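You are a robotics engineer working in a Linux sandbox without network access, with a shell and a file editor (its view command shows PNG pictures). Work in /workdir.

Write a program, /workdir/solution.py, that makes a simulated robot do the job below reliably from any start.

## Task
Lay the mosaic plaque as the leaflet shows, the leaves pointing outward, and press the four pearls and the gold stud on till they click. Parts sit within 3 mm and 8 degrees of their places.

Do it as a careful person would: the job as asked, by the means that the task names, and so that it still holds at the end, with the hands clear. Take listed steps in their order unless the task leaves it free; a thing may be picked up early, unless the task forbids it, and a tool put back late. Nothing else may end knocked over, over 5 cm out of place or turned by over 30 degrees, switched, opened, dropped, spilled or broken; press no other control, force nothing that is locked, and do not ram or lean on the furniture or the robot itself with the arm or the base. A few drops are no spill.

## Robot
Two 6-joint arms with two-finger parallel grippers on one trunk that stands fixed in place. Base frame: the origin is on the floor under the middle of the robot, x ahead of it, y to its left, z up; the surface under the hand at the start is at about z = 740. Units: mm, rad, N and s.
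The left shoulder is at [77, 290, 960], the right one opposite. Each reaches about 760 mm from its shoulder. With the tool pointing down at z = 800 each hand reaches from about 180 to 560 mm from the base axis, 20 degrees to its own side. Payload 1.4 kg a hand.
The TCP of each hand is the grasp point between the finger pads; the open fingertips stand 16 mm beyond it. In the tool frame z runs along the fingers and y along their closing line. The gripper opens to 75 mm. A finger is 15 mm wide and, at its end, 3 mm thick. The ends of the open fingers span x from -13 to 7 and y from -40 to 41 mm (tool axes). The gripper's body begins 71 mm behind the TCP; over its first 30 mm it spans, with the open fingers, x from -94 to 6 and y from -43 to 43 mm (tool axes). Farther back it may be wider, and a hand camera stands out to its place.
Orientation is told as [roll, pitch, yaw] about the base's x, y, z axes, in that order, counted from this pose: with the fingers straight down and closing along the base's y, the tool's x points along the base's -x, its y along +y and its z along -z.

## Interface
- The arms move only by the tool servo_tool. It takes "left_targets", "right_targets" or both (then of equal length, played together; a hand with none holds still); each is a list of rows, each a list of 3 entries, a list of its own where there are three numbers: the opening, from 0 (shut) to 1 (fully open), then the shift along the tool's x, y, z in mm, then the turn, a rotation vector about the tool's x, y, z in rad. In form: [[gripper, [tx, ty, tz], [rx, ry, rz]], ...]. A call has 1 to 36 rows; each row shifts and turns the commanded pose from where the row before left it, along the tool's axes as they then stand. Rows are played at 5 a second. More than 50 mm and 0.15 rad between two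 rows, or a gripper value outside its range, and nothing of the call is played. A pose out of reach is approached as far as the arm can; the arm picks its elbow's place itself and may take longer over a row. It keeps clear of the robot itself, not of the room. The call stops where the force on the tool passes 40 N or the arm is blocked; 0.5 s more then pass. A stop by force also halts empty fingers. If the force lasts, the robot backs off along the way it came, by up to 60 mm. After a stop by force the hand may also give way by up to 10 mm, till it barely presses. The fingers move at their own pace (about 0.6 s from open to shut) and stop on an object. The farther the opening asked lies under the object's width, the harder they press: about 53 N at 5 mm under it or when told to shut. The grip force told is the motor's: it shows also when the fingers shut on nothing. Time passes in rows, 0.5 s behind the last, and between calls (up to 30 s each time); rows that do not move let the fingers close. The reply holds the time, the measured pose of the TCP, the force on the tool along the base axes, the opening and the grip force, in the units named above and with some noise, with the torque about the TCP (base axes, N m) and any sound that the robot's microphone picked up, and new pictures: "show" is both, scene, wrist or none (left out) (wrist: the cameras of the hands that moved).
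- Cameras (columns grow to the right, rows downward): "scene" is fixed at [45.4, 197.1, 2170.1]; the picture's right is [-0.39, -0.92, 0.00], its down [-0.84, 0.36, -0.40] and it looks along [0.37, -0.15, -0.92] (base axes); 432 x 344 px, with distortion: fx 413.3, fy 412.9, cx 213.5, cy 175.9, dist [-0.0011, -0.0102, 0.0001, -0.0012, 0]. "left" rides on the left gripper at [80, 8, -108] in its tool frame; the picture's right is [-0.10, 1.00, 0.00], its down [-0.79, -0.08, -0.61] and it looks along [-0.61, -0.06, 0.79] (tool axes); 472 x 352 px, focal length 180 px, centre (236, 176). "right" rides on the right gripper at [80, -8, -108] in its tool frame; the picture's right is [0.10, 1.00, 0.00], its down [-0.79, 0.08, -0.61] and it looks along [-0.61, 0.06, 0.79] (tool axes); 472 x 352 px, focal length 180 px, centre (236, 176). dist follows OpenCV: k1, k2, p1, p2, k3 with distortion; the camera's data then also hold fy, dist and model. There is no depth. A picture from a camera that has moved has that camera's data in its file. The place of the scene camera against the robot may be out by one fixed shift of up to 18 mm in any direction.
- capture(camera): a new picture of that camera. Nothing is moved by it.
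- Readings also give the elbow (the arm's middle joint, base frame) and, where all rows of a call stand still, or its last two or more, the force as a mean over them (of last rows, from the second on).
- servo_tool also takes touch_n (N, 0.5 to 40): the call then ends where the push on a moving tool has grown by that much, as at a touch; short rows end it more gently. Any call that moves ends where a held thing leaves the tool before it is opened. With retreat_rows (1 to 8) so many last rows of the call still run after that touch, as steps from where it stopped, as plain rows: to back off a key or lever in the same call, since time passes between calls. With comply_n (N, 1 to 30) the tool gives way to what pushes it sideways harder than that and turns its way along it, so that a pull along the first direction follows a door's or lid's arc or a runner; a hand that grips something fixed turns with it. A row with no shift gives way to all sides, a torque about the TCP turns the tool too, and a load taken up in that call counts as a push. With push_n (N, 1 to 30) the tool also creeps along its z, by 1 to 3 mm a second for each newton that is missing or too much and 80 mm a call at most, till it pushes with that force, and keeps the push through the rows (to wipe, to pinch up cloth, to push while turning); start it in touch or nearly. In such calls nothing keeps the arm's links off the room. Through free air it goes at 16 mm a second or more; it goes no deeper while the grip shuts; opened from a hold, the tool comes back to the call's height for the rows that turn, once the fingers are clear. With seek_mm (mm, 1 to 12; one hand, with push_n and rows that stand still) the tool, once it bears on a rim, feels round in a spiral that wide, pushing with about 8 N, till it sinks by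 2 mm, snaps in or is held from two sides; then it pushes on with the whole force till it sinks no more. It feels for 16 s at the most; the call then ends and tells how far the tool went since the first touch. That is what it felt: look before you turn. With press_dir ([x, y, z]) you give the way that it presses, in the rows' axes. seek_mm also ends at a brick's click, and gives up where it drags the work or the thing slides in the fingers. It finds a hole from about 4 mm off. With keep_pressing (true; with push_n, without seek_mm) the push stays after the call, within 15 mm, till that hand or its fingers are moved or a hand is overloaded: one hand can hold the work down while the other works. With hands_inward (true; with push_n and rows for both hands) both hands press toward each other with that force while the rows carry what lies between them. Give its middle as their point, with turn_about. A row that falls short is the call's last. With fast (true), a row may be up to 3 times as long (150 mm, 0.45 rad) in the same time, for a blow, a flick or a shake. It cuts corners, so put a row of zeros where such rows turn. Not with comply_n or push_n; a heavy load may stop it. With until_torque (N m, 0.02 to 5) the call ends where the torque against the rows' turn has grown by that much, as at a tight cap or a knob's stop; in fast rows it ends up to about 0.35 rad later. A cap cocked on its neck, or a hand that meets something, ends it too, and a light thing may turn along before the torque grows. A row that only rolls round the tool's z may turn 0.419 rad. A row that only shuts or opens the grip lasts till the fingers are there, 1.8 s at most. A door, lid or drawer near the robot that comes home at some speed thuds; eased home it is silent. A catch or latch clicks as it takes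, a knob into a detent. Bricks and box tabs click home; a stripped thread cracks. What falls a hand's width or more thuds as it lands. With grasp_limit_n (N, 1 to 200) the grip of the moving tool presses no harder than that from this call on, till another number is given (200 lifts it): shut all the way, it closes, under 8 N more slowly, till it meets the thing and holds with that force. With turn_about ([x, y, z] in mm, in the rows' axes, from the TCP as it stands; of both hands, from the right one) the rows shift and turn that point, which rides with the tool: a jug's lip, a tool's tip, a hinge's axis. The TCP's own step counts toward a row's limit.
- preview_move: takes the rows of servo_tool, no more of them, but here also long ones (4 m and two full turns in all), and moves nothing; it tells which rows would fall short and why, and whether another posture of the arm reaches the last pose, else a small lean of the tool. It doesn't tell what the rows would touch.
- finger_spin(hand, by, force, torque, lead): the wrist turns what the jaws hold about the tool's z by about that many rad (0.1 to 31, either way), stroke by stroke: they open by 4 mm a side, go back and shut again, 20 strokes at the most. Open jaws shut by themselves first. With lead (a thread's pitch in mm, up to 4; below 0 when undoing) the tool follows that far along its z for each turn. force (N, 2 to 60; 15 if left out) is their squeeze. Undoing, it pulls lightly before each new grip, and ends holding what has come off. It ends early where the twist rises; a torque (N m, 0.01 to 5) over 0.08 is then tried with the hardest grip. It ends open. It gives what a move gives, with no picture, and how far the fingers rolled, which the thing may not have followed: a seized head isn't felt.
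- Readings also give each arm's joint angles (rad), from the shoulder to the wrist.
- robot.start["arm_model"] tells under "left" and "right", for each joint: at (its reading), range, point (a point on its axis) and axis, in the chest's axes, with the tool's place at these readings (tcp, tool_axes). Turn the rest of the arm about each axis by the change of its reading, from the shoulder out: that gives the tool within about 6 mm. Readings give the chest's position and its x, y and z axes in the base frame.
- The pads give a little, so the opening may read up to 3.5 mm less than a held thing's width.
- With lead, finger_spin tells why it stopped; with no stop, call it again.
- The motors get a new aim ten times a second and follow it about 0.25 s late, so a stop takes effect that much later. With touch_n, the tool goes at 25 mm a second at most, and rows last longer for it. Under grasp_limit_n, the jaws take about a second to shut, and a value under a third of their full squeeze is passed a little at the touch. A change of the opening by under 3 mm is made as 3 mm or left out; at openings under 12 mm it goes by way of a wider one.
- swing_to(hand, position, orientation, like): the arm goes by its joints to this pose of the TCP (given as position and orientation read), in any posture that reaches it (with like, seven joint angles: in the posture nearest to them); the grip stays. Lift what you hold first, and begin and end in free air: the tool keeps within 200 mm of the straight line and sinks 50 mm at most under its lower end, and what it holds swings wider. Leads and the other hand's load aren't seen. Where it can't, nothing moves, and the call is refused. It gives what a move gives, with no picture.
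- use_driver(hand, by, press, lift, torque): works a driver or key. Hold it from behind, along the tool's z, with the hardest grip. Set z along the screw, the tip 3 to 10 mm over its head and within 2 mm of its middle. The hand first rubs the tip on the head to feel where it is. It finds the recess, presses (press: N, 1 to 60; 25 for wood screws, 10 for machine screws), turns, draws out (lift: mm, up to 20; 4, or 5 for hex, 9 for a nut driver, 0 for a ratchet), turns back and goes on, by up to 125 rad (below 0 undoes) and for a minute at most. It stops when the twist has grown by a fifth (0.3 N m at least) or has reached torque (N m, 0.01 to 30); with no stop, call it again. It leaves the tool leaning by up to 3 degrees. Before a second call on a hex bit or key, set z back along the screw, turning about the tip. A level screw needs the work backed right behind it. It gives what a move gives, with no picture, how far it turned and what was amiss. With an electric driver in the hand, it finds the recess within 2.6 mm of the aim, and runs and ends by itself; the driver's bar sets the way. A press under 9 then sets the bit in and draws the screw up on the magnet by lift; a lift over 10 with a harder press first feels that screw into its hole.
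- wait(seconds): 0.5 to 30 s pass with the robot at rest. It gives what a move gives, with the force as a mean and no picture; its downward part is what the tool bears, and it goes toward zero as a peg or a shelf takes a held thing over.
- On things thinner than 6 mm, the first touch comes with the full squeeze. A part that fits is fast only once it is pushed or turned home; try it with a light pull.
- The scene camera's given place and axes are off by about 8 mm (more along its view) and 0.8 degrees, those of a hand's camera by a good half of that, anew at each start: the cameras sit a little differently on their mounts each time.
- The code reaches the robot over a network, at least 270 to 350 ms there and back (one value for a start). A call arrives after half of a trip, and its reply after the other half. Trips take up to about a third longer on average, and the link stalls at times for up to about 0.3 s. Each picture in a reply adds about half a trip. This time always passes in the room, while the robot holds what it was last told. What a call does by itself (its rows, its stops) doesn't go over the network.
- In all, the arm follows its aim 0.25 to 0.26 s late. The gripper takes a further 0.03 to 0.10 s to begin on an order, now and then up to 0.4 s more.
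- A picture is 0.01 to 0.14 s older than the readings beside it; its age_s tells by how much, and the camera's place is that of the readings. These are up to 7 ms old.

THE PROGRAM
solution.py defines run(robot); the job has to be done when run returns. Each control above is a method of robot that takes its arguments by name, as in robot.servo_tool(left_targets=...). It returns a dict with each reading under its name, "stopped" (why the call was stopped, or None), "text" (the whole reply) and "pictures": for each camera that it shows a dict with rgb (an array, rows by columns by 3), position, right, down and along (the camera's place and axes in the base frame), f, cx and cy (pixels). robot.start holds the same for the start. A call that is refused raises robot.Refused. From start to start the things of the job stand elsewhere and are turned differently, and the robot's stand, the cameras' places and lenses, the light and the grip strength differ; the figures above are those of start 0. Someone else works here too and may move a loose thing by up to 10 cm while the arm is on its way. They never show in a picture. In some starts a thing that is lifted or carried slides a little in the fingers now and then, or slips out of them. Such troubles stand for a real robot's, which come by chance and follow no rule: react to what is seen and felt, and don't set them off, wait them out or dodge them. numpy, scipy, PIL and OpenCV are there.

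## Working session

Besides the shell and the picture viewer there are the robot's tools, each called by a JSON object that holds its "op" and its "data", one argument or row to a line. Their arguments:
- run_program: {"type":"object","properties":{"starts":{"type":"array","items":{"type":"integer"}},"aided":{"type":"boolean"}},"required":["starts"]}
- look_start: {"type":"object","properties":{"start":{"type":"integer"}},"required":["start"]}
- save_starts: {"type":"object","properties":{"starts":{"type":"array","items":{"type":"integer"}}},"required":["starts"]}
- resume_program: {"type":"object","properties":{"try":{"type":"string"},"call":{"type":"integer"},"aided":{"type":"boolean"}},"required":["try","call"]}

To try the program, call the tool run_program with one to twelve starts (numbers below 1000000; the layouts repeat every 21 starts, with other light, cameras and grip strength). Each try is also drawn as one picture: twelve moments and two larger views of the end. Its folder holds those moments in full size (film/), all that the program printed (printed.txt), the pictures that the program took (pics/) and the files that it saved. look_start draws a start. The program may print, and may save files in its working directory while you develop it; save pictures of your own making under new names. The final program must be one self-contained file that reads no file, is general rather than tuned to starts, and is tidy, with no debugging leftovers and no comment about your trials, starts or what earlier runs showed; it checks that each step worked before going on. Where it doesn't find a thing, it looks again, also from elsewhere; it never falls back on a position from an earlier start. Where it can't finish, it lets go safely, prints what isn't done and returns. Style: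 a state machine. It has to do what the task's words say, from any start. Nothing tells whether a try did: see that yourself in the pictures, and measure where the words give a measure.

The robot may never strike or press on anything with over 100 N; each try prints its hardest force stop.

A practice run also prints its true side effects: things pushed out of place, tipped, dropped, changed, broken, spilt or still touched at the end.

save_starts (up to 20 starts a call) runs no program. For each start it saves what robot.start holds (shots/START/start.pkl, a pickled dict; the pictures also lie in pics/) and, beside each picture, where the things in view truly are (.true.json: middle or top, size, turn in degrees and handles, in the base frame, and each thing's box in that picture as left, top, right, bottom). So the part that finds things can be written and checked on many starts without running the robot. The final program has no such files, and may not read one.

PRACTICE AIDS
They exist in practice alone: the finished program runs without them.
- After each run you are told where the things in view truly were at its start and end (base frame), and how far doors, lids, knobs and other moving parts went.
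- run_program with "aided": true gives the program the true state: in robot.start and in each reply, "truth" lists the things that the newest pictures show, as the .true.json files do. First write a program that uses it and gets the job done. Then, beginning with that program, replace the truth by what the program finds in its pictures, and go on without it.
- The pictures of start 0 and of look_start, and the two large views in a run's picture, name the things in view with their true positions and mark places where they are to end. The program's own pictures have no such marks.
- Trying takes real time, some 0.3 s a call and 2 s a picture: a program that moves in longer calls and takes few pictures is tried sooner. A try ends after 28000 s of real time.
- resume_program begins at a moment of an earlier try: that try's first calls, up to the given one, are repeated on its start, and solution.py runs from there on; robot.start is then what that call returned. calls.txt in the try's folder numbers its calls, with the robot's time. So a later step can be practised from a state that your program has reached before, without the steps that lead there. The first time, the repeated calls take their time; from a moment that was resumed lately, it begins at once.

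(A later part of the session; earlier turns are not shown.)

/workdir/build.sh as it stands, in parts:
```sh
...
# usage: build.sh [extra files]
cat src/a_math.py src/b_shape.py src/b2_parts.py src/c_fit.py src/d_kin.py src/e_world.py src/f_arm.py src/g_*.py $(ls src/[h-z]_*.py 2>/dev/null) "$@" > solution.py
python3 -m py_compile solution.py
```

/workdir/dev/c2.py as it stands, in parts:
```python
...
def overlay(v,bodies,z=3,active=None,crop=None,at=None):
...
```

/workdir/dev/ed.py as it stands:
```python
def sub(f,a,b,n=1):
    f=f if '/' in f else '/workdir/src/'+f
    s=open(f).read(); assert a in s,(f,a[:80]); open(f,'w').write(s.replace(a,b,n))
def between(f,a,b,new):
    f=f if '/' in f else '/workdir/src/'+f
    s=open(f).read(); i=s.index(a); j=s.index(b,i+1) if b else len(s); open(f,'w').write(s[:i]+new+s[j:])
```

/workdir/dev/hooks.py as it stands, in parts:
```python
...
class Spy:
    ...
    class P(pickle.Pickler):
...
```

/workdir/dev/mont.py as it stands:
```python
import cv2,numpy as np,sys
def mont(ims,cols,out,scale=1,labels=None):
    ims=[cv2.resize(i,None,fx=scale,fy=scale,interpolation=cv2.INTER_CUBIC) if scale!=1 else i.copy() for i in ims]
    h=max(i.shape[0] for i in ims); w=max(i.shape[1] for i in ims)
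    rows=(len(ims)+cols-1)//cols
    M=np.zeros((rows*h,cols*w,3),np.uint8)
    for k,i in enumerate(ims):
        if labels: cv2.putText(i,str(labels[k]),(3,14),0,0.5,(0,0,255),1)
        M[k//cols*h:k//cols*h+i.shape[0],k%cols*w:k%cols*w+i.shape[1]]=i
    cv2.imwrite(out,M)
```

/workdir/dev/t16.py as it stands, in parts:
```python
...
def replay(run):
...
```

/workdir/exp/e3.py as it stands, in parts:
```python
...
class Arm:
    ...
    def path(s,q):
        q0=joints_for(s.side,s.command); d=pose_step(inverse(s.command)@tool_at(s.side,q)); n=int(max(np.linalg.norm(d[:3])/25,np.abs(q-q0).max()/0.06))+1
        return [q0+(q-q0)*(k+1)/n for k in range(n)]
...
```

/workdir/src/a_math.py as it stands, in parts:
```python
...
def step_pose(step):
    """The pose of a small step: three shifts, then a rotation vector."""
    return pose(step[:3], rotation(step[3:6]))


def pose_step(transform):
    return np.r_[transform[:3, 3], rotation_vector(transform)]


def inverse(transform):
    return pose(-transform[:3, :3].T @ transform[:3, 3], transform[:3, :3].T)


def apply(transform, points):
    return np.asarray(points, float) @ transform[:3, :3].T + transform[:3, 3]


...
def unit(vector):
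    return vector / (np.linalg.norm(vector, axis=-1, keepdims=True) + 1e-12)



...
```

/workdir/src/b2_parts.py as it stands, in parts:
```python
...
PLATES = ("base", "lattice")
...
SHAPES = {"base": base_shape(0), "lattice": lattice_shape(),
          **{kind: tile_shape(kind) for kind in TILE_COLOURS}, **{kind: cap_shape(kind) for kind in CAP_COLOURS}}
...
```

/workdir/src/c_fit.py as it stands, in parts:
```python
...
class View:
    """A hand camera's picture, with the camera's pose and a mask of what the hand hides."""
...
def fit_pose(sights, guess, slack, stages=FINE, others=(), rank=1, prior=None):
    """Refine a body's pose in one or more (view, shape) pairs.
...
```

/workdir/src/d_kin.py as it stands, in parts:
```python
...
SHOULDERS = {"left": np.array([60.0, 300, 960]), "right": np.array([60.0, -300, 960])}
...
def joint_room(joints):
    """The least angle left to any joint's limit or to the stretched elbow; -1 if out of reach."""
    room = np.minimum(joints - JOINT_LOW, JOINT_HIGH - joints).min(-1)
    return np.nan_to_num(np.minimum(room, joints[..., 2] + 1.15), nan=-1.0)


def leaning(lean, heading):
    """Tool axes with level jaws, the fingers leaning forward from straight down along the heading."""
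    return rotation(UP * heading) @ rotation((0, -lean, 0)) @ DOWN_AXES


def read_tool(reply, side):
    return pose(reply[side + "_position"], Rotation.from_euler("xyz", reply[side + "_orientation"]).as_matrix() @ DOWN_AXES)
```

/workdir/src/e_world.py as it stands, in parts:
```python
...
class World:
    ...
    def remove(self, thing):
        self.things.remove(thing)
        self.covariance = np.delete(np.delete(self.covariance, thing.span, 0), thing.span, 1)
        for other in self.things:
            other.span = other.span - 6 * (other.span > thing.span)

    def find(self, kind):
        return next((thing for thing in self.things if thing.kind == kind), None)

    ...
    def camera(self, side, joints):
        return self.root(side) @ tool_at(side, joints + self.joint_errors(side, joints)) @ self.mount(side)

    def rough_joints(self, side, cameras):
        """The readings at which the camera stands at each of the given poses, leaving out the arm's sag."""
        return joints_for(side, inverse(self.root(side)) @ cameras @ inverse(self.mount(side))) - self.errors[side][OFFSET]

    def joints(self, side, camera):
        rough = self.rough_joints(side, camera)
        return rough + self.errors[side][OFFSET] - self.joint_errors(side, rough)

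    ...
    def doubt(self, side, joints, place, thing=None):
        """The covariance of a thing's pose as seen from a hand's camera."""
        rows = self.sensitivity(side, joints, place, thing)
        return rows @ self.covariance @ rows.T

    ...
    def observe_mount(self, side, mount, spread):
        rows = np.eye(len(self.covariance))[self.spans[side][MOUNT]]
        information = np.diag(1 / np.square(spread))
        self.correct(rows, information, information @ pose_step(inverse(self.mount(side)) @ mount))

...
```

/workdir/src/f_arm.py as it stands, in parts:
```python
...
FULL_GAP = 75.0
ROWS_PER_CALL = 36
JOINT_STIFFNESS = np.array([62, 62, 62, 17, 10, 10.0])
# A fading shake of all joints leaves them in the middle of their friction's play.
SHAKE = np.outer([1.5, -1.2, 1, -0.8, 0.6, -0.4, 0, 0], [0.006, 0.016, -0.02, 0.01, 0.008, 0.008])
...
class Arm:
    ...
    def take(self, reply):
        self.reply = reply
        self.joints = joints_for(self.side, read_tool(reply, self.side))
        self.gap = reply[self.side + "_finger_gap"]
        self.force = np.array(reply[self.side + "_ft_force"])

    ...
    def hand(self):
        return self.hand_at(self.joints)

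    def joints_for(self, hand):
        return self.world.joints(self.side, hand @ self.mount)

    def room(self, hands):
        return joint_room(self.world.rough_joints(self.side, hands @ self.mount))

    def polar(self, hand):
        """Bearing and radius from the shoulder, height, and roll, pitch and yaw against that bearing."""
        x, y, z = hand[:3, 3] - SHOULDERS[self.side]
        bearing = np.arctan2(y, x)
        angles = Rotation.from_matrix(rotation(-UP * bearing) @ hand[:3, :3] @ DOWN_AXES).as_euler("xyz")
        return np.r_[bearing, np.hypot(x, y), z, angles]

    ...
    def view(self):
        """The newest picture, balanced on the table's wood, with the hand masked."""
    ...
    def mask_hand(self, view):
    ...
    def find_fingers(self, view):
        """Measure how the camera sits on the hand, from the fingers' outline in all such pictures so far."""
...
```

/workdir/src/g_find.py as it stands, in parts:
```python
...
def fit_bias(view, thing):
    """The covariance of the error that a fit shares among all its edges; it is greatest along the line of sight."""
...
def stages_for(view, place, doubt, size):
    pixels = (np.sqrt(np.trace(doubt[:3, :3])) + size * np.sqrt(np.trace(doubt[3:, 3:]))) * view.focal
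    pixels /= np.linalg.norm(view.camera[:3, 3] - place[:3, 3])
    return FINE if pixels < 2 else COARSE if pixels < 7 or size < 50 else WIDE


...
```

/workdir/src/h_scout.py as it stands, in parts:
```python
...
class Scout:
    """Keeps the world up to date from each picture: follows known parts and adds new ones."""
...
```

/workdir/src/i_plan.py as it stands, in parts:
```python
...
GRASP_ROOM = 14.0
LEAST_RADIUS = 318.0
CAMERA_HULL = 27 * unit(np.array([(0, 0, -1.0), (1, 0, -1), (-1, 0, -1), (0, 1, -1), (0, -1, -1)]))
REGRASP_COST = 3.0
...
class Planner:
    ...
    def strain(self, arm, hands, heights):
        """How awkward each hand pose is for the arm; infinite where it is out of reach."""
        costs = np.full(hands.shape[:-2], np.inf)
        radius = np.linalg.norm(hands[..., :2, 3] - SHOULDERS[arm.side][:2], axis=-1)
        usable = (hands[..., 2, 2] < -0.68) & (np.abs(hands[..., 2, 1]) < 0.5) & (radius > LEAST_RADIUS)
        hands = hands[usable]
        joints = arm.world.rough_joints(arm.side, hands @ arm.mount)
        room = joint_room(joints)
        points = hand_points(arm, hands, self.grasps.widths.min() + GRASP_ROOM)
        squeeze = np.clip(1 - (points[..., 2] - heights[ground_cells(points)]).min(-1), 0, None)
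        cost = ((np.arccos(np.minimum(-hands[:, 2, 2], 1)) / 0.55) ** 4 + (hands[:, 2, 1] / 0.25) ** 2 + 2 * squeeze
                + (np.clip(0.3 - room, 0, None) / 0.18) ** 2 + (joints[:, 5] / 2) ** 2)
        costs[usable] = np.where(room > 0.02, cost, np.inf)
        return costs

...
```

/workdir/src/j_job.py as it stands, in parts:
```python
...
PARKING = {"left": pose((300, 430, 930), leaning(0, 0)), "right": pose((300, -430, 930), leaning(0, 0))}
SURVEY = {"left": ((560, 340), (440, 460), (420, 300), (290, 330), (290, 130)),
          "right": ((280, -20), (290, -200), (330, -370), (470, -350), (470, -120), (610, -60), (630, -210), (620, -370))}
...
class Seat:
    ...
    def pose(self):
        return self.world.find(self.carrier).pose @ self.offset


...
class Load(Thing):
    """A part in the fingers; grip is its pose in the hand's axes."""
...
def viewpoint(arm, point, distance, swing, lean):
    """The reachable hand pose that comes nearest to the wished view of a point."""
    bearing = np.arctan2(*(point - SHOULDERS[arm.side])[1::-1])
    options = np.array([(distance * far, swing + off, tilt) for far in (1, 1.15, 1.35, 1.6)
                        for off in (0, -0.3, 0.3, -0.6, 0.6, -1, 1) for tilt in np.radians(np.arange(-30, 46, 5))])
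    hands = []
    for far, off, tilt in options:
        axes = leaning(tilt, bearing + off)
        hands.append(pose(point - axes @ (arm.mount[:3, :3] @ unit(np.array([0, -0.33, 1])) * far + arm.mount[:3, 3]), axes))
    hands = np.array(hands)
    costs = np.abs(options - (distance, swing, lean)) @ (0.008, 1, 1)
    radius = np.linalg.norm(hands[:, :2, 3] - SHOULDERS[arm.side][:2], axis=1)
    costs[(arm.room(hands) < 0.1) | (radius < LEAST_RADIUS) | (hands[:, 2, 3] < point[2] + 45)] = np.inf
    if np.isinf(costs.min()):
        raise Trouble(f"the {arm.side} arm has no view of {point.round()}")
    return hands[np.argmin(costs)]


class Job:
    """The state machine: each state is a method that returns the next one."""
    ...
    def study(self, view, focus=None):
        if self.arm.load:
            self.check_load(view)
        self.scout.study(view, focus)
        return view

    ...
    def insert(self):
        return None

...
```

```bash
cd /workdir && python3 - <<'EOF'
import sys; sys.path.insert(0,'dev')
from ed import *
between('f_arm.py','    def room(','    def polar','''    def room(self, hands):
        """How much the joints have to spare at each hand pose; below 0 if it is too far off or too near the trunk."""
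        points = hands[..., None, :2, 3] - hands[..., None, :2, 2] * np.array([[0], [150]])
        radius = np.linalg.norm(points - SHOULDERS[self.side][:2], axis=-1).min(-1)
        return np.minimum(joint_room(self.world.rough_joints(self.side, hands @ self.mount)), (radius - LEAST_RADIUS) / 100)

''')
sub('f_arm.py','ROWS_PER_CALL = 36\n','ROWS_PER_CALL = 36\nLEAST_RADIUS = 260.0\n')
sub('i_plan.py','LEAST_RADIUS = 318.0\n','')
sub('i_plan.py','''        radius = np.linalg.norm(hands[..., :2, 3] - SHOULDERS[arm.side][:2], axis=-1)
''','')
sub('i_plan.py',' & (radius > LEAST_RADIUS)','')
sub('i_plan.py','''        joints = arm.world.rough_joints(arm.side, hands @ arm.mount)
        room = joint_room(joints)
''','''        room = arm.room(hands)
        outward = unit(hands[:, :2, 3] - SHOULDERS[arm.side][:2])
        swing = np.arctan2(np.sum(outward * hands[:, :2, 1], 1), -np.sum(outward * hands[:, :2, 0], 1))
''')
sub('i_plan.py','(joints[:, 5] / 2) ** 2','(swing / 2) ** 2')
between('j_job.py','    options = np.array','    if np.isinf(costs.min())','''    options = np.array(np.meshgrid(distance * np.array([1, 1.15, 1.35, 1.6]), swing + np.array([0, -0.3, 0.3, -0.6, 0.6, -1, 1]),
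                                   np.radians(np.arange(-30, 46, 5)), (-0.33, -0.5, -0.65))).reshape(4, -1).T
    hands = np.array([pose(point, leaning(tilt, bearing + off)) @ pose(-apply(arm.mount, far * unit(np.array([0, slope, 1]))))
                      for far, off, tilt, slope in options])
    costs = np.abs(options - (distance, swing, lean, -0.33)) @ (0.008, 1, 1, 2)
    costs[(arm.room(hands) < 0.1) | (hands[:, 2, 3] < point[2] + 42)] = np.inf
''')
sub('j_job.py','''"left": ((560, 340), (440, 460), (420, 300), (290, 330), (290, 130)),''','''"left": ((560, 340), (440, 460), (400, 300), (290, 130)),''')
EOF
./build.sh dev/hooks.py exp/e5.py; cat > dev/t21.py <<'EOF'
from t16 import *
W,arms,sc,V=replay('011_start1')
for side in arms:
    for p in SURVEY[side]:
        t0=time.time(); h=viewpoint(arms[side],np.r_[p,748],230,0,.1); print(side,p,arms[side].polar(h),'%.2f'%(time.time()-t0))
EOF
python3 dev/t21.py
```

```text
left (560, 340) [  0.09 480.7  -98.69   0.    -0.17  -0.01] 0.04
left (440, 460) [  0.41 401.37 -97.29  -0.    -0.09  -0.01] 0.04
left (400, 300) [  0.01 329.07 -97.29   0.    -0.09  -0.01] 0.04
left (290, 130) [ -0.62 285.12 -96.78   0.     0.    -0.01] 0.04
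right (280, -20) [  0.9  350.64 -98.68   0.    -0.09   0.  ] 0.04
right (290, -200) [   0.41  274.87 -101.13   -0.      0.17    0.  ] 0.04
right (330, -370) [ -0.26 283.38 -98.64   0.     0.     0.  ] 0.04
right (470, -350) [ -0.12 407.59 -98.68   0.    -0.09   0.  ] 0.04
right (470, -120) [  0.41 442.32 -98.68   0.    -0.09   0.  ] 0.04
right (610, -60) [   0.41  575.04 -101.35   -0.     -0.26    0.  ] 0.04
right (630, -210) [   0.15  552.02 -101.35   -0.     -0.26    0.  ] 0.04
right (620, -370) [  -0.13  539.31 -101.35    0.     -0.26    0.  ] 0.04
```

{"op": "run_program", "data": {
  "starts": [1,14],
  "aided": true
}}

```text
start 1: the program ran to its end; ended at 266 s after 52 calls; force stops 0; side effects: none; picture: runs/013_start1/film.png
truly, at the start (base frame, mm): plaque base middle [507.0, 74.0, 755.0], turned -93.0 degrees; mosaic lattice middle [593.0, 345.0, 762.0], turned -83.0 degrees; daisy tile middle [527.0, -167.0, 756.0], turned 7.0 degrees; daisy tile middle [415.0, -307.0, 753.0], turned 145.0 degrees; daisy tile middle [673.0, -270.0, 756.0], turned -114.0 degrees; daisy tile middle [593.0, -101.0, 756.0], turned -7.0 degrees; leaf tile middle [363.0, -144.0, 748.0], turned 61.0 degrees; leaf tile middle [527.0, -299.0, 756.0], turned -92.0 degrees; leaf tile middle [593.0, -233.0, 756.0], turned -85.0 degrees; leaf tile middle [669.0, -126.0, 756.0], turned -109.0 degrees; clover tile middle [461.0, -167.0, 756.0], turned -84.0 degrees; clover tile middle [350.0, -229.0, 748.0], turned 16.0 degrees; clover tile middle [527.0, -101.0, 756.0], turned -84.0 degrees; clover tile middle [593.0, -167.0, 756.0], turned 180.0 degrees; pegged tile middle [527.0, -233.0, 760.0], turned -91.0 degrees; corner pearl middle [447.0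, 405.0, 755.0], turned -173.0 degrees
truly, at the end (base frame, mm): plaque base middle [490.0, 11.0, 755.0], turned -77.0 degrees; mosaic lattice middle [498.0, 116.0, 760.0], turned -91.0 degrees; daisy tile middle [536.0, -198.0, 756.0], turned 14.0 degrees; daisy tile middle [421.0, -327.0, 748.0], turned 115.0 degrees; daisy tile middle [693.0, -284.0, 756.0], turned -108.0 degrees; daisy tile middle [595.0, -126.0, 756.0], turned 0.0 degrees; leaf tile middle [363.0, -144.0, 748.0], turned 61.0 degrees; leaf tile middle [550.0, -329.0, 756.0], turned -86.0 degrees; leaf tile middle [609.0, -256.0, 756.0], turned -79.0 degrees; leaf tile middle [673.0, -142.0, 756.0], turned -102.0 degrees; clover tile middle [471.0, -206.0, 756.0], turned -78.0 degrees; clover tile middle [350.0, -229.0, 748.0], turned 16.0 degrees; clover tile middle [529.0, -134.0, 756.0], turned -77.0 degrees; clover tile middle [602.0, -191.0, 756.0], turned -174.0 degrees; pegged tile middle [543.0, -263.0, 760.0], turned -85.0 degrees; corner pearl middle [441.0, 385.0, 755.0], turned -175.0 degrees
calls 52 views 46 cpu 33

start 14: the program ran to its end; ended at 231 s after 45 calls; force stops 0; side effects: none; picture: runs/013_start14/film.png
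truly, at the start (base frame, mm): plaque base middle [501.0, 28.0, 755.0], turned -8.0 degrees; mosaic lattice middle [595.0, 290.0, 762.0], turned -90.0 degrees; daisy tile middle [527.0, -217.0, 756.0], turned 7.0 degrees; daisy tile middle [386.0, -290.0, 748.0], turned -106.0 degrees; daisy tile middle [591.0, -321.0, 756.0], turned -3.0 degrees; daisy tile middle [593.0, -151.0, 756.0], turned -7.0 degrees; leaf tile middle [461.0, -151.0, 756.0], turned -178.0 degrees; leaf tile middle [527.0, -349.0, 756.0], turned -92.0 degrees; leaf tile middle [688.0, -370.0, 756.0], turned 12.0 degrees; leaf tile middle [659.0, -217.0, 756.0], turned -95.0 degrees; clover tile middle [332.0, -172.0, 748.0], turned 87.0 degrees; clover tile middle [413.0, -360.0, 753.0], turned 174.0 degrees; clover tile middle [527.0, -151.0, 756.0], turned -84.0 degrees; clover tile middle [593.0, -217.0, 756.0], turned 180.0 degrees; pegged tile middle [527.0, -283.0, 760.0], turned -91.0 degrees; corner pearl middle [458.0, 368.0, 755.0], turned 180.0 degrees
truly, at the end (base frame, mm): plaque base middle [501.0, 28.0, 755.0], turned -8.0 degrees; mosaic lattice middle [496.0, 74.0, 768.0], turned -97.0 degrees; daisy tile middle [527.0, -217.0, 756.0], turned 7.0 degrees; daisy tile middle [386.0, -290.0, 748.0], turned -106.0 degrees; daisy tile middle [591.0, -321.0, 756.0], turned -3.0 degrees; daisy tile middle [593.0, -151.0, 756.0], turned -7.0 degrees; leaf tile middle [461.0, -151.0, 756.0], turned -178.0 degrees; leaf tile middle [527.0, -349.0, 756.0], turned -92.0 degrees; leaf tile middle [688.0, -370.0, 756.0], turned 12.0 degrees; leaf tile middle [659.0, -217.0, 756.0], turned -95.0 degrees; clover tile middle [332.0, -172.0, 748.0], turned 87.0 degrees; clover tile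 middle [413.0, -360.0, 753.0], turned 174.0 degrees; clover tile middle [527.0, -151.0, 756.0], turned -84.0 degrees; clover tile middle [593.0, -217.0, 756.0], turned 180.0 degrees; pegged tile middle [527.0, -283.0, 760.0], turned -91.0 degrees; corner pearl middle [458.0, 368.0, 755.0], turned 180.0 degrees
calls 45 views 39 cpu 22
```

```bash
cd /workdir && cat runs/013_start*/notes.txt
```

```text
0 > calibrate r None t=0
24 > choose r None t=127
25 > approach l lattice t=54
26 > grasp l lattice t=138
31   load 0.79/356 [-0.19 -0.    0.09 -0.07  0.04 -0.01]
31 > carry l lattice t=155
32   load 0.84/376 [ 0.03 -0.16  0.92 -9.33 -7.3   0.21]
32 > insert l lattice t=162
33   load 0.82/367 [ 0.03 -0.12  0.92 -9.38 -7.29  0.18]
33 err [ 11.03 -27.25  21.68 -85.58 -36.86 -21.34]
34   load 0.81/360 [ 0.02 -0.14  0.93 -9.33 -7.26  0.18]
34 err [  5.42 -11.32  16.44 -35.66 -15.72  -9.93]
35   load 0.79/354 [ 0.02 -0.17  0.9  -9.33 -7.27  0.17]
35 err [  1.86  -5.75  15.38 -15.09  -4.26  -5.85]
36   load 0.76/339 [ 0.01 -0.15  0.95 -9.34 -7.31  0.2 ]
36 err [ 1.34 -1.29 14.33 -6.24 -2.75 -0.31]
37   load 0.76/338 [ 0.01 -0.15  0.92 -9.32 -7.27  0.19]
37 down [ 1.59 -0.9   9.16 -7.81 -8.57 -0.09] [-6.4  3.8  2.3]
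39 lattice [ 1.   -2.27  0.96 -2.79  1.31  2.06]
39 > capviews l lattice t=187
0 > calibrate r None t=0
24 > choose r None t=131
25 > approach l lattice t=57
26 > grasp l lattice t=142
29   load 0.89/400 [-0.28  0.16  0.19  0.07  0.27  0.02]
29 > carry l lattice t=151
30   load 0.72/323 [-0.28  0.2   0.24  0.06  0.32  0.01]
30 > insert l lattice t=158
31   load 0.75/334 [-0.27  0.15  0.19  0.05  0.34  0.01]
31 err [ 0.91 -0.68 13.61  3.53  2.61  1.32]
32   load 0.75/336 [-0.28  0.15  0.19  0.06  0.36  0.02]
32 err [-0.75  0.68 15.21 -0.5  -1.27 -0.71]
33   load 0.74/332 [-0.28  0.16  0.19  0.08  0.38  0.04]
33 err [-0.71  0.08 15.28 -1.92  2.47 -1.86]
34   load 0.75/337 [-0.27  0.14  0.19  0.25  0.69  0.04]
34 down [ 1.84  0.41 12.1   1.88  4.06  5.6 ] [-8.4  3.6  2.8]
36 lattice [ 0.07 -0.59  7.15 -3.43 75.62  7.23]
36 > capviews l lattice t=178
```

View /workdir/runs/013_start14/film.png

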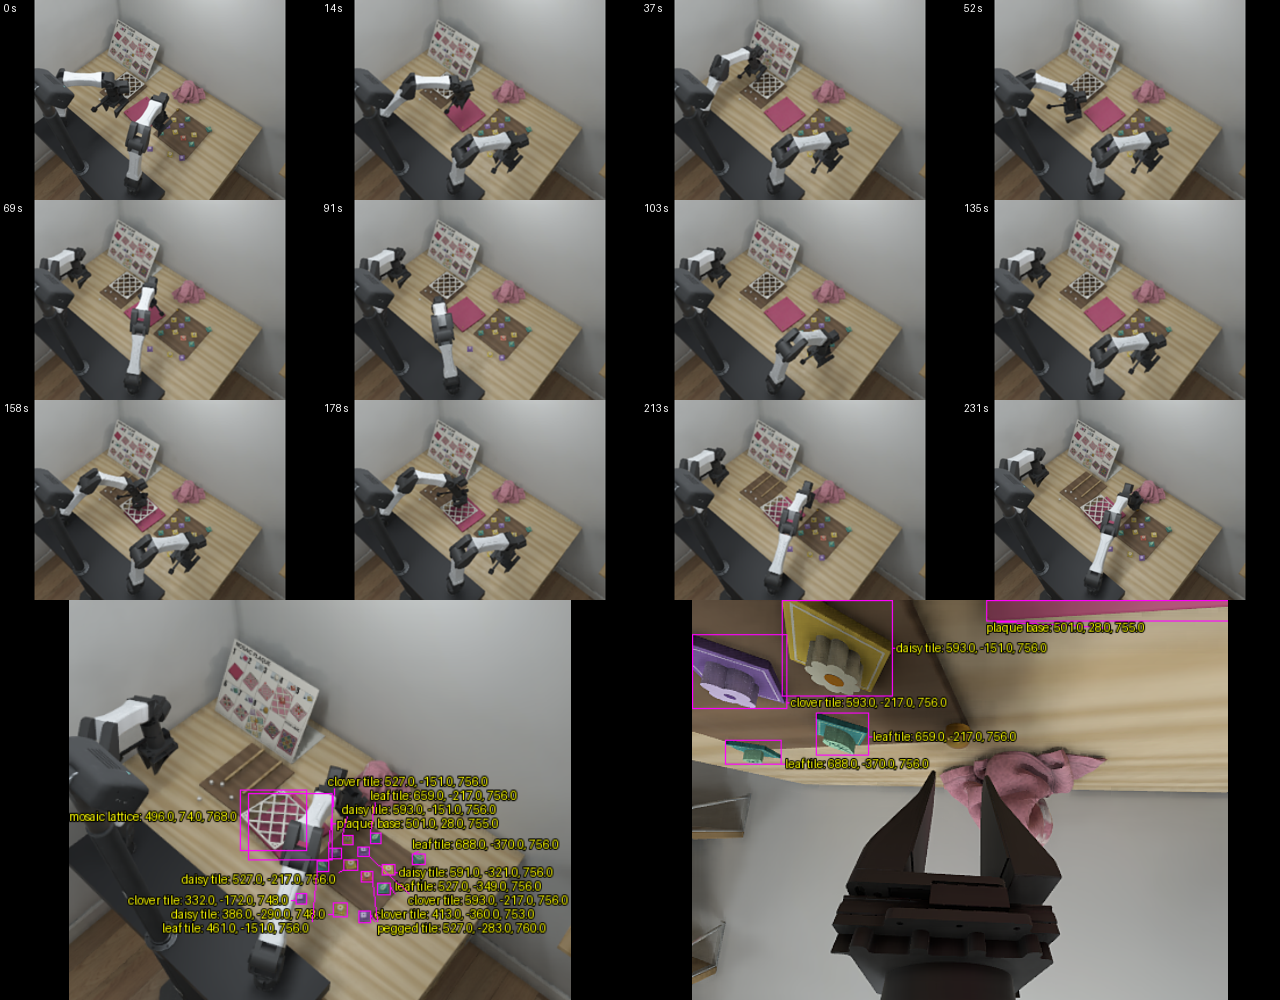

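```bash
cd /workdir && cat > dev/show.py <<'EOF'
# usage: show.py run [first last step] [zoom] [crop]   -> v/a.png overlays of logged views
from c2 import *
def load(run):
    import glob
    d=sorted(glob.glob(f'/workdir/runs/*{run}'))[-1]; return pickle.load(open(d+'/log.pkl','rb'))
class FakeArm(Arm):
    def __init__(s,side,mount): s.side,s.mount=side,mount
def view_of(L,e):
    r=L['calls'][e['call']-1][2]; v=View(r['pictures'][e['side']],e['camera'],e['tint']); v.gap=e['gap']; v.arm=FakeArm(e['side'],e['mount']); v.arm.mask_hand(v); v.reply=r; v.hand=e['camera']@inverse(e['mount']); return v
def bodies_of(v,e):
    B=[(SHAPES[k],P,1) for k,P,_ in e['parts']]
    if e['load']: B.append((SHAPES[e['load'][0]],v.hand@e['load'][1],2))
    return B
def sheet(L,calls,z=1.5,crop=0,cols=None,draw=True,out='v/a.png'):
    ims=[];lab=[]
    for e in L['views']:
        if e['call'] in calls:
            v=view_of(L,e); B=bodies_of(v,e) if draw else []
            im=overlay(v,B,z,crop=crop,at=apply(v.hand,[8,0,18])) if crop else overlay(v,B,z)[int(112*z):]
            ims.append(im); lab.append('%d %s %s'%(e['call'],e['side'][0],e['state']))
    mont(ims,cols or max(1,1600//ims[0].shape[1]),out,1,lab)
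if __name__=='__main__':
    a=sys.argv; calls=eval('np.r_['+a[2]+']')
    sheet(load(a[1]),calls,float(a[3]) if len(a)>3 else 1.1,int(a[4]) if len(a)>4 else 0,draw=len(a)<6)
EOF
python3 dev/show.py 013_start14 2:7,25:37
```

```text
(no output)
```

View /workdir/v/a.png

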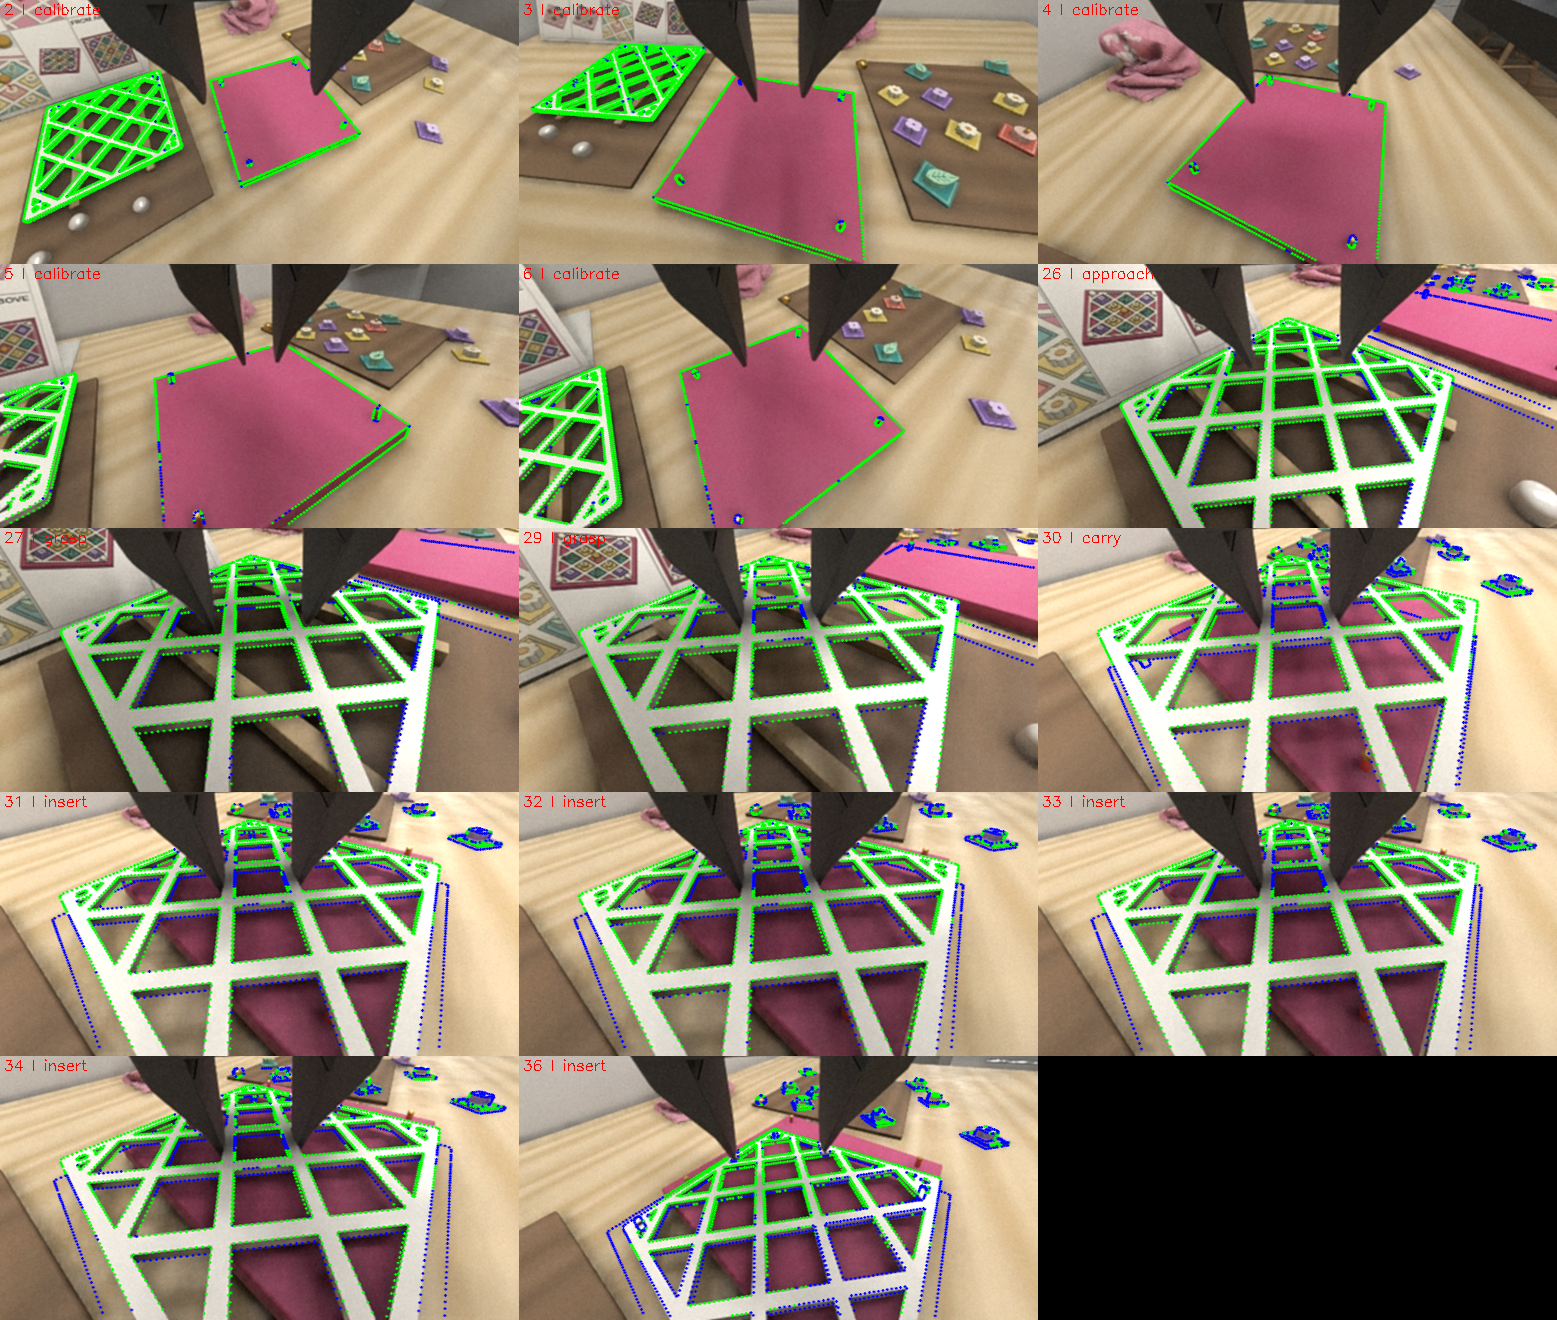

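```bash
cd /workdir && cat > dev/rp.py <<'EOF'
# offline replay of a logged run through the current sources
from show import *
import c2
class Played:
    class Refused(Exception): pass
    def __init__(s,L,first=0,last=10**6): s.start=L['start'] if first==0 else L['calls'][first-1][2]; s.L,s.k,s.last=L,first,last
    def __getattr__(s,name):
        def call(**kw):
            if s.k>=min(len(s.L['calls']),s.last): raise KeyboardInterrupt
            s.k+=1; return s.L['calls'][s.k-1][2]
        return call
def replay_views(L,first=0,last=10**6,job=None,each=None):
    """feed logged views to a scout (perception only)"""
    J=job or Job(Played(L))
    for e in L['views']:
        if not first<e['call']<=last: continue
        A=J.arm=J.arms[e['side']]; A.take(L['calls'][e['call']-1][2]); v=A.view(); v.call=e['call']
        if len(A.finger_views)<5:
            A.find_fingers(v)
            if len(A.finger_views)==1: J.world.observe_mount(A.side,A.mount,(1,1,1.5,.01,.01,.01)); v.camera=J.world.camera(A.side,v.joints)
        else: A.calibrated=True
        A.load=e['load'] and Load(e['load'][0],e['load'][1])
        if A.load and e['load'][0]=='lattice' and J.world.find('lattice'): J.world.remove(J.world.find('lattice'))
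        J.scout.study(v)
        if each: each(J,v,e)
    return J
EOF
cat > dev/t22.py <<'EOF'
from rp import *
_f=Scout.follow
def follow(s,v,t,g=None):
    d=s.world.doubt(v.arm.side,v.joints,t.pose,t); p=t.pose.copy(); r=_f(s,v,t,g)
    if t.kind=='base' and v.arm.side=='right':
        f=fit_pose([(v,t.shape)],p if g is None else g,4*d,stages_for(v,p,d,140),prior=p); e=pose_step(inverse(p)@f.pose)
        print(v.call,r,g is not None,'%.2f'%f.score,e*[1,1,1,57,57,57],'%.0f'%(e@np.linalg.solve(d+fit_bias(v,t),e)),np.sqrt(np.diag(d))*[1,1,1,57,57,57])
    return r
Scout.follow=follow
replay_views(load('013_start14'),last=14)
EOF
python3 dev/t22.py; python3 dev/show.py 013_start1 12:14,26:40
```

```text
12 True False 0.99 [-2.2  -0.79  0.02  0.06  0.1  -0.41] 0 [37.41 37.13 37.57  4.13  4.3   4.42]
13 True False 0.95 [-0.19  0.05  0.08  0.08  0.04 -0.06] 0 [2.61 2.43 1.63 0.5  0.49 0.25]
14 True False 0.98 [-1.29 -0.27  0.15  0.04  0.07 -0.27] 2 [2.29 2.09 1.41 0.43 0.4  0.17]
```

View /workdir/v/a.png

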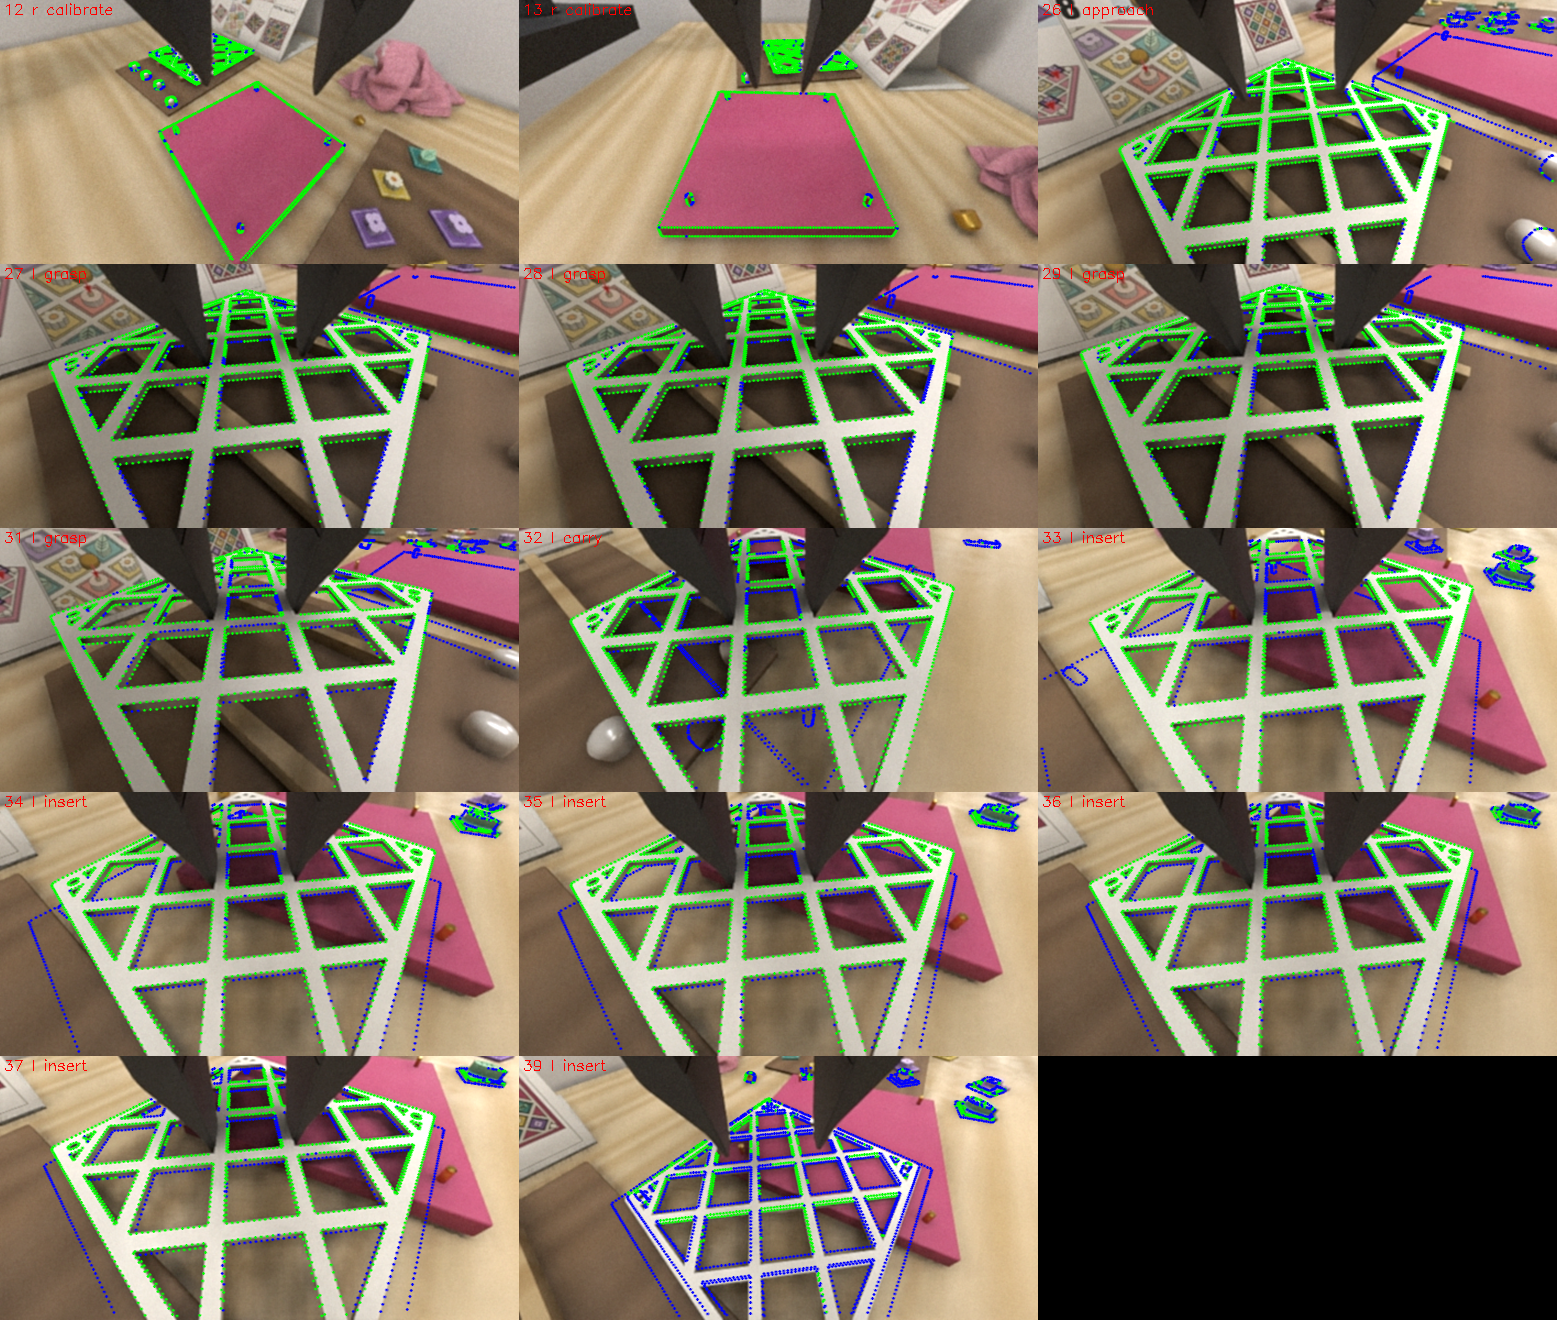

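```bash
cd /workdir && cat > dev/t23.py <<'EOF'
from rp import *
L=load('013_start14')
for e in L['views'][:26]:
    print(e['call'],e['side'][0],[(k[:2],P[:3,3].round(1),f) for k,P,f in e['parts'] if k in PLATES])
EOF
python3 dev/t23.py | sed 's/array//g'
```

```text
2 l [('ba', ([503.3,  26.7, 758. ]), True), ('la', ([607.7, 283.8, 761.5]), True)]
3 l [('ba', ([507.7,  23.8, 758. ]), True), ('la', ([604.5, 284.3, 761.6]), True)]
4 l [('ba', ([506.6,  22.8, 758. ]), True), ('la', ([602.8, 283.6, 761.5]), False)]
5 l [('ba', ([515. ,  28.7, 758. ]), True), ('la', ([602.6, 291.9, 761.4]), True)]
6 l [('ba', ([514.6,  21.6, 758. ]), True), ('la', ([604.4, 284.1, 761.4]), True)]
7 l [('ba', ([513.5,  19.6, 758. ]), True), ('la', ([605.9, 281.6, 761.2]), True)]
8 l [('ba', ([513.5,  20.8, 758. ]), False), ('la', ([605.2, 283.1, 761. ]), True)]
9 l [('ba', ([513.1,  21. , 758. ]), True), ('la', ([602.6, 284.1, 760.9]), True)]
10 l [('ba', ([513.4,  21.2, 758. ]), False), ('la', ([602.6, 284.4, 760.9]), True)]
12 r [('ba', ([511.1,  20.7, 758. ]), True), ('la', ([602.2, 283.4, 760.9]), False)]
13 r [('ba', ([511. ,  20.8, 758. ]), True), ('la', ([602.3, 283.4, 760.9]), True)]
14 r [('ba', ([509.6,  20.7, 758. ]), True), ('la', ([602.3, 282.8, 760.9]), True)]
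15 r [('ba', ([509.1,  20.6, 758. ]), True), ('la', ([602.2, 282.5, 760.8]), True)]
16 r [('ba', ([508.7,  20.6, 758. ]), True), ('la', ([602.2, 282.4, 760.9]), True)]
17 r [('ba', ([509.2,  20.7, 758. ]), True), ('la', ([602.3, 282.6, 760.8]), False)]
18 r [('ba', ([509.2,  20.7, 758. ]), False), ('la', ([602.3, 282.6, 760.8]), False)]
19 r [('ba', ([509.5,  20.6, 758. ]), False), ('la', ([602.4, 282.6, 760.8]), False)]
20 r [('ba', ([510.2,  20.8, 758. ]), False), ('la', ([602.5, 282.9, 760.7]), False)]
21 r [('ba', ([509.8,  20.6, 758. ]), True), ('la', ([602.5, 282.7, 760.6]), False)]
22 r [('ba', ([510.3,  20.4, 758. ]), True), ('la', ([602.8, 282.5, 760.5]), True)]
23 r [('ba', ([510.5,  20.2, 758. ]), True), ('la', ([602.8, 282.4, 760.5]), False)]
24 r [('ba', ([510.4,  20. , 758. ]), False), ('la', ([602.7, 282.2, 760.4]), False)]
26 l [('ba', ([503.1,  66.4, 758. ]), False), ('la', ([602.8, 282.2, 760.3]), True)]
27 l [('ba', ([503.1,  66.4, 758. ]), False), ('la', ([602.9, 282.2, 760.3]), True)]
29 l [('ba', ([503.1,  66.4, 758. ]), False)]
30 l [('ba', ([503.1,  66.4, 758. ]), False)]
```

```bash
cd /workdir && cat > dev/t24.py <<'EOF'
from rp import *
L=load('013_start1')
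for k in (30,31,32,33):
    n,kw,r=L['calls'][k-1]; T=read_tool(L['calls'][k-2][2],'left')
    print(k,len(kw['left_targets']),[l for l in r['text'].split('\n') if not l.startswith(('right','chest','left_elbow','left_m'))])
    for row in kw['left_targets']:
        T=T@step_pose(np.r_[row[1],row[2]])
        if k==32: print('   ',T[:3,3],joints_for('left',T))
    print(' cmd',T[:3,3])
EOF
python3 dev/t24.py
```

```text
30 4 ['t: 152.4', 'left_position: [599.1, 344.2, 764.6]', 'left_orientation: [-0.053, -0.295, -0.628]', 'left_ft_force: [14.5, 2.6, -3.7]', 'left_finger_gap: 48.0', 'left_finger_force: 51.9', 'left_joint angles: [-0.101, 1.328, 0.0, 0.539, 1.086, 1.337, -0.716]', "left joints allow a turn about the tool's z of: [1.222, -0.175]"]
 cmd [597.3 343.1 762.9]
31 11 ['t: 155.4', 'left_position: [605.2, 343.5, 791.9]', 'left_orientation: [-0.037, -0.309, -0.634]', 'left_ft_force: [3.2, -0.3, 1.4]', 'left_finger_gap: 48.0', 'left_finger_force: 51.3', 'left_joint angles: [-0.098, 1.344, 0.0, 0.401, 1.187, 1.339, -0.712]', "left joints allow a turn about the tool's z of: [1.222, 0.0]"]
 cmd [600.   345.08 784.7 ]
32 25 ['t: 162.3', 'left_position: [467.6, 174.8, 784.3]', 'left_orientation: [0.031, -0.124, -0.761]', 'left_ft_force: [-13.5, 11.5, 0.0]', 'left_finger_gap: 48.0', 'left_finger_force: 51.4', 'left_joint angles: [0.332, 0.81, 0.0, 1.47, 0.737, 1.546, -0.426]', "left joints allow a turn about the tool's z of: [1.571, -2.443]"]
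    [604.21 339.79 791.92] [ 0.09  1.32 -1.13  1.17 -0.23  0.71]
    [601.36 328.95 792.03] [ 0.07  1.27 -1.01  1.11 -0.23  0.7 ]
    [596.48 311.88 792.22] [ 0.04  1.2  -0.89  1.04 -0.22  0.67]
    [589.33 289.91 792.49] [-0.    1.14 -0.77  0.98 -0.21  0.64]
    [579.81 264.75 792.83] [-0.05  1.08 -0.66  0.91 -0.2   0.61]
    [568.05 238.24 793.22] [-0.11  1.03 -0.55  0.86 -0.19  0.57]
    [554.59 212.17 793.63] [-0.16  0.98 -0.45  0.81 -0.18  0.53]
    [540.28 188.14 794.05] [-0.22  0.93 -0.37  0.76 -0.17  0.5 ]
    [526.25 167.36 794.44] [-0.26  0.89 -0.3   0.72 -0.15  0.46]
    [513.72 150.67 794.78] [-0.31  0.86 -0.24  0.69 -0.14  0.44]
    [503.82 138.56 795.04] [-0.34  0.84 -0.2   0.67 -0.14  0.42]
    [497.49 131.24 795.21] [-0.36  0.83 -0.18  0.66 -0.13  0.4 ]
    [495.31 128.8  795.26] [-0.36  0.82 -0.17  0.66 -0.13  0.4 ]
    [495.31 128.8  795.26] [-0.36  0.82 -0.17  0.66 -0.13  0.4 ]
    [495.29 128.81 793.02] [-0.36  0.83 -0.17  0.65 -0.13  0.4 ]
    [495.3  128.81 790.79] [-0.36  0.83 -0.16  0.64 -0.13  0.4 ]
    [495.3  128.81 790.79] [-0.36  0.83 -0.16  0.64 -0.13  0.4 ]
    [500.42 134.05 787.24] [-0.36  0.85 -0.19  0.66 -0.12  0.41]
    [491.08 124.71 793.59] [-0.37  0.81 -0.14  0.63 -0.14  0.39]
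    [498.73 132.29 788.43] [-0.36  0.85 -0.18  0.65 -0.12  0.41]
    [492.5  126.07 792.66] [-0.37  0.82 -0.15  0.64 -0.14  0.39]
    [497.37 130.89 789.37] [-0.36  0.84 -0.18  0.65 -0.13  0.4 ]
    [493.9  127.44 791.73] [-0.37  0.82 -0.16  0.64 -0.13  0.39]
    [495.3  128.81 790.79] [-0.36  0.83 -0.16  0.64 -0.13  0.4 ]
    [495.3  128.81 790.79] [-0.36  0.83 -0.16  0.64 -0.13  0.4 ]
 cmd [495.3  128.81 790.79]
33 12 ['t: 166.1', 'left_position: [505.4, 102.0, 783.9]', 'left_orientation: [-0.026, -0.167, -0.805]', 'left_ft_force: [-2.0, 0.8, -1.3]', 'left_finger_gap: 48.0', 'left_finger_force: 51.6', 'left_joint angles: [0.422, 1.047, 0.0, 1.019, 0.929, 1.484, -0.379]', "left joints allow a turn about the tool's z of: [1.571, -2.443]"]
 cmd [484.14 147.37 776.19]
```

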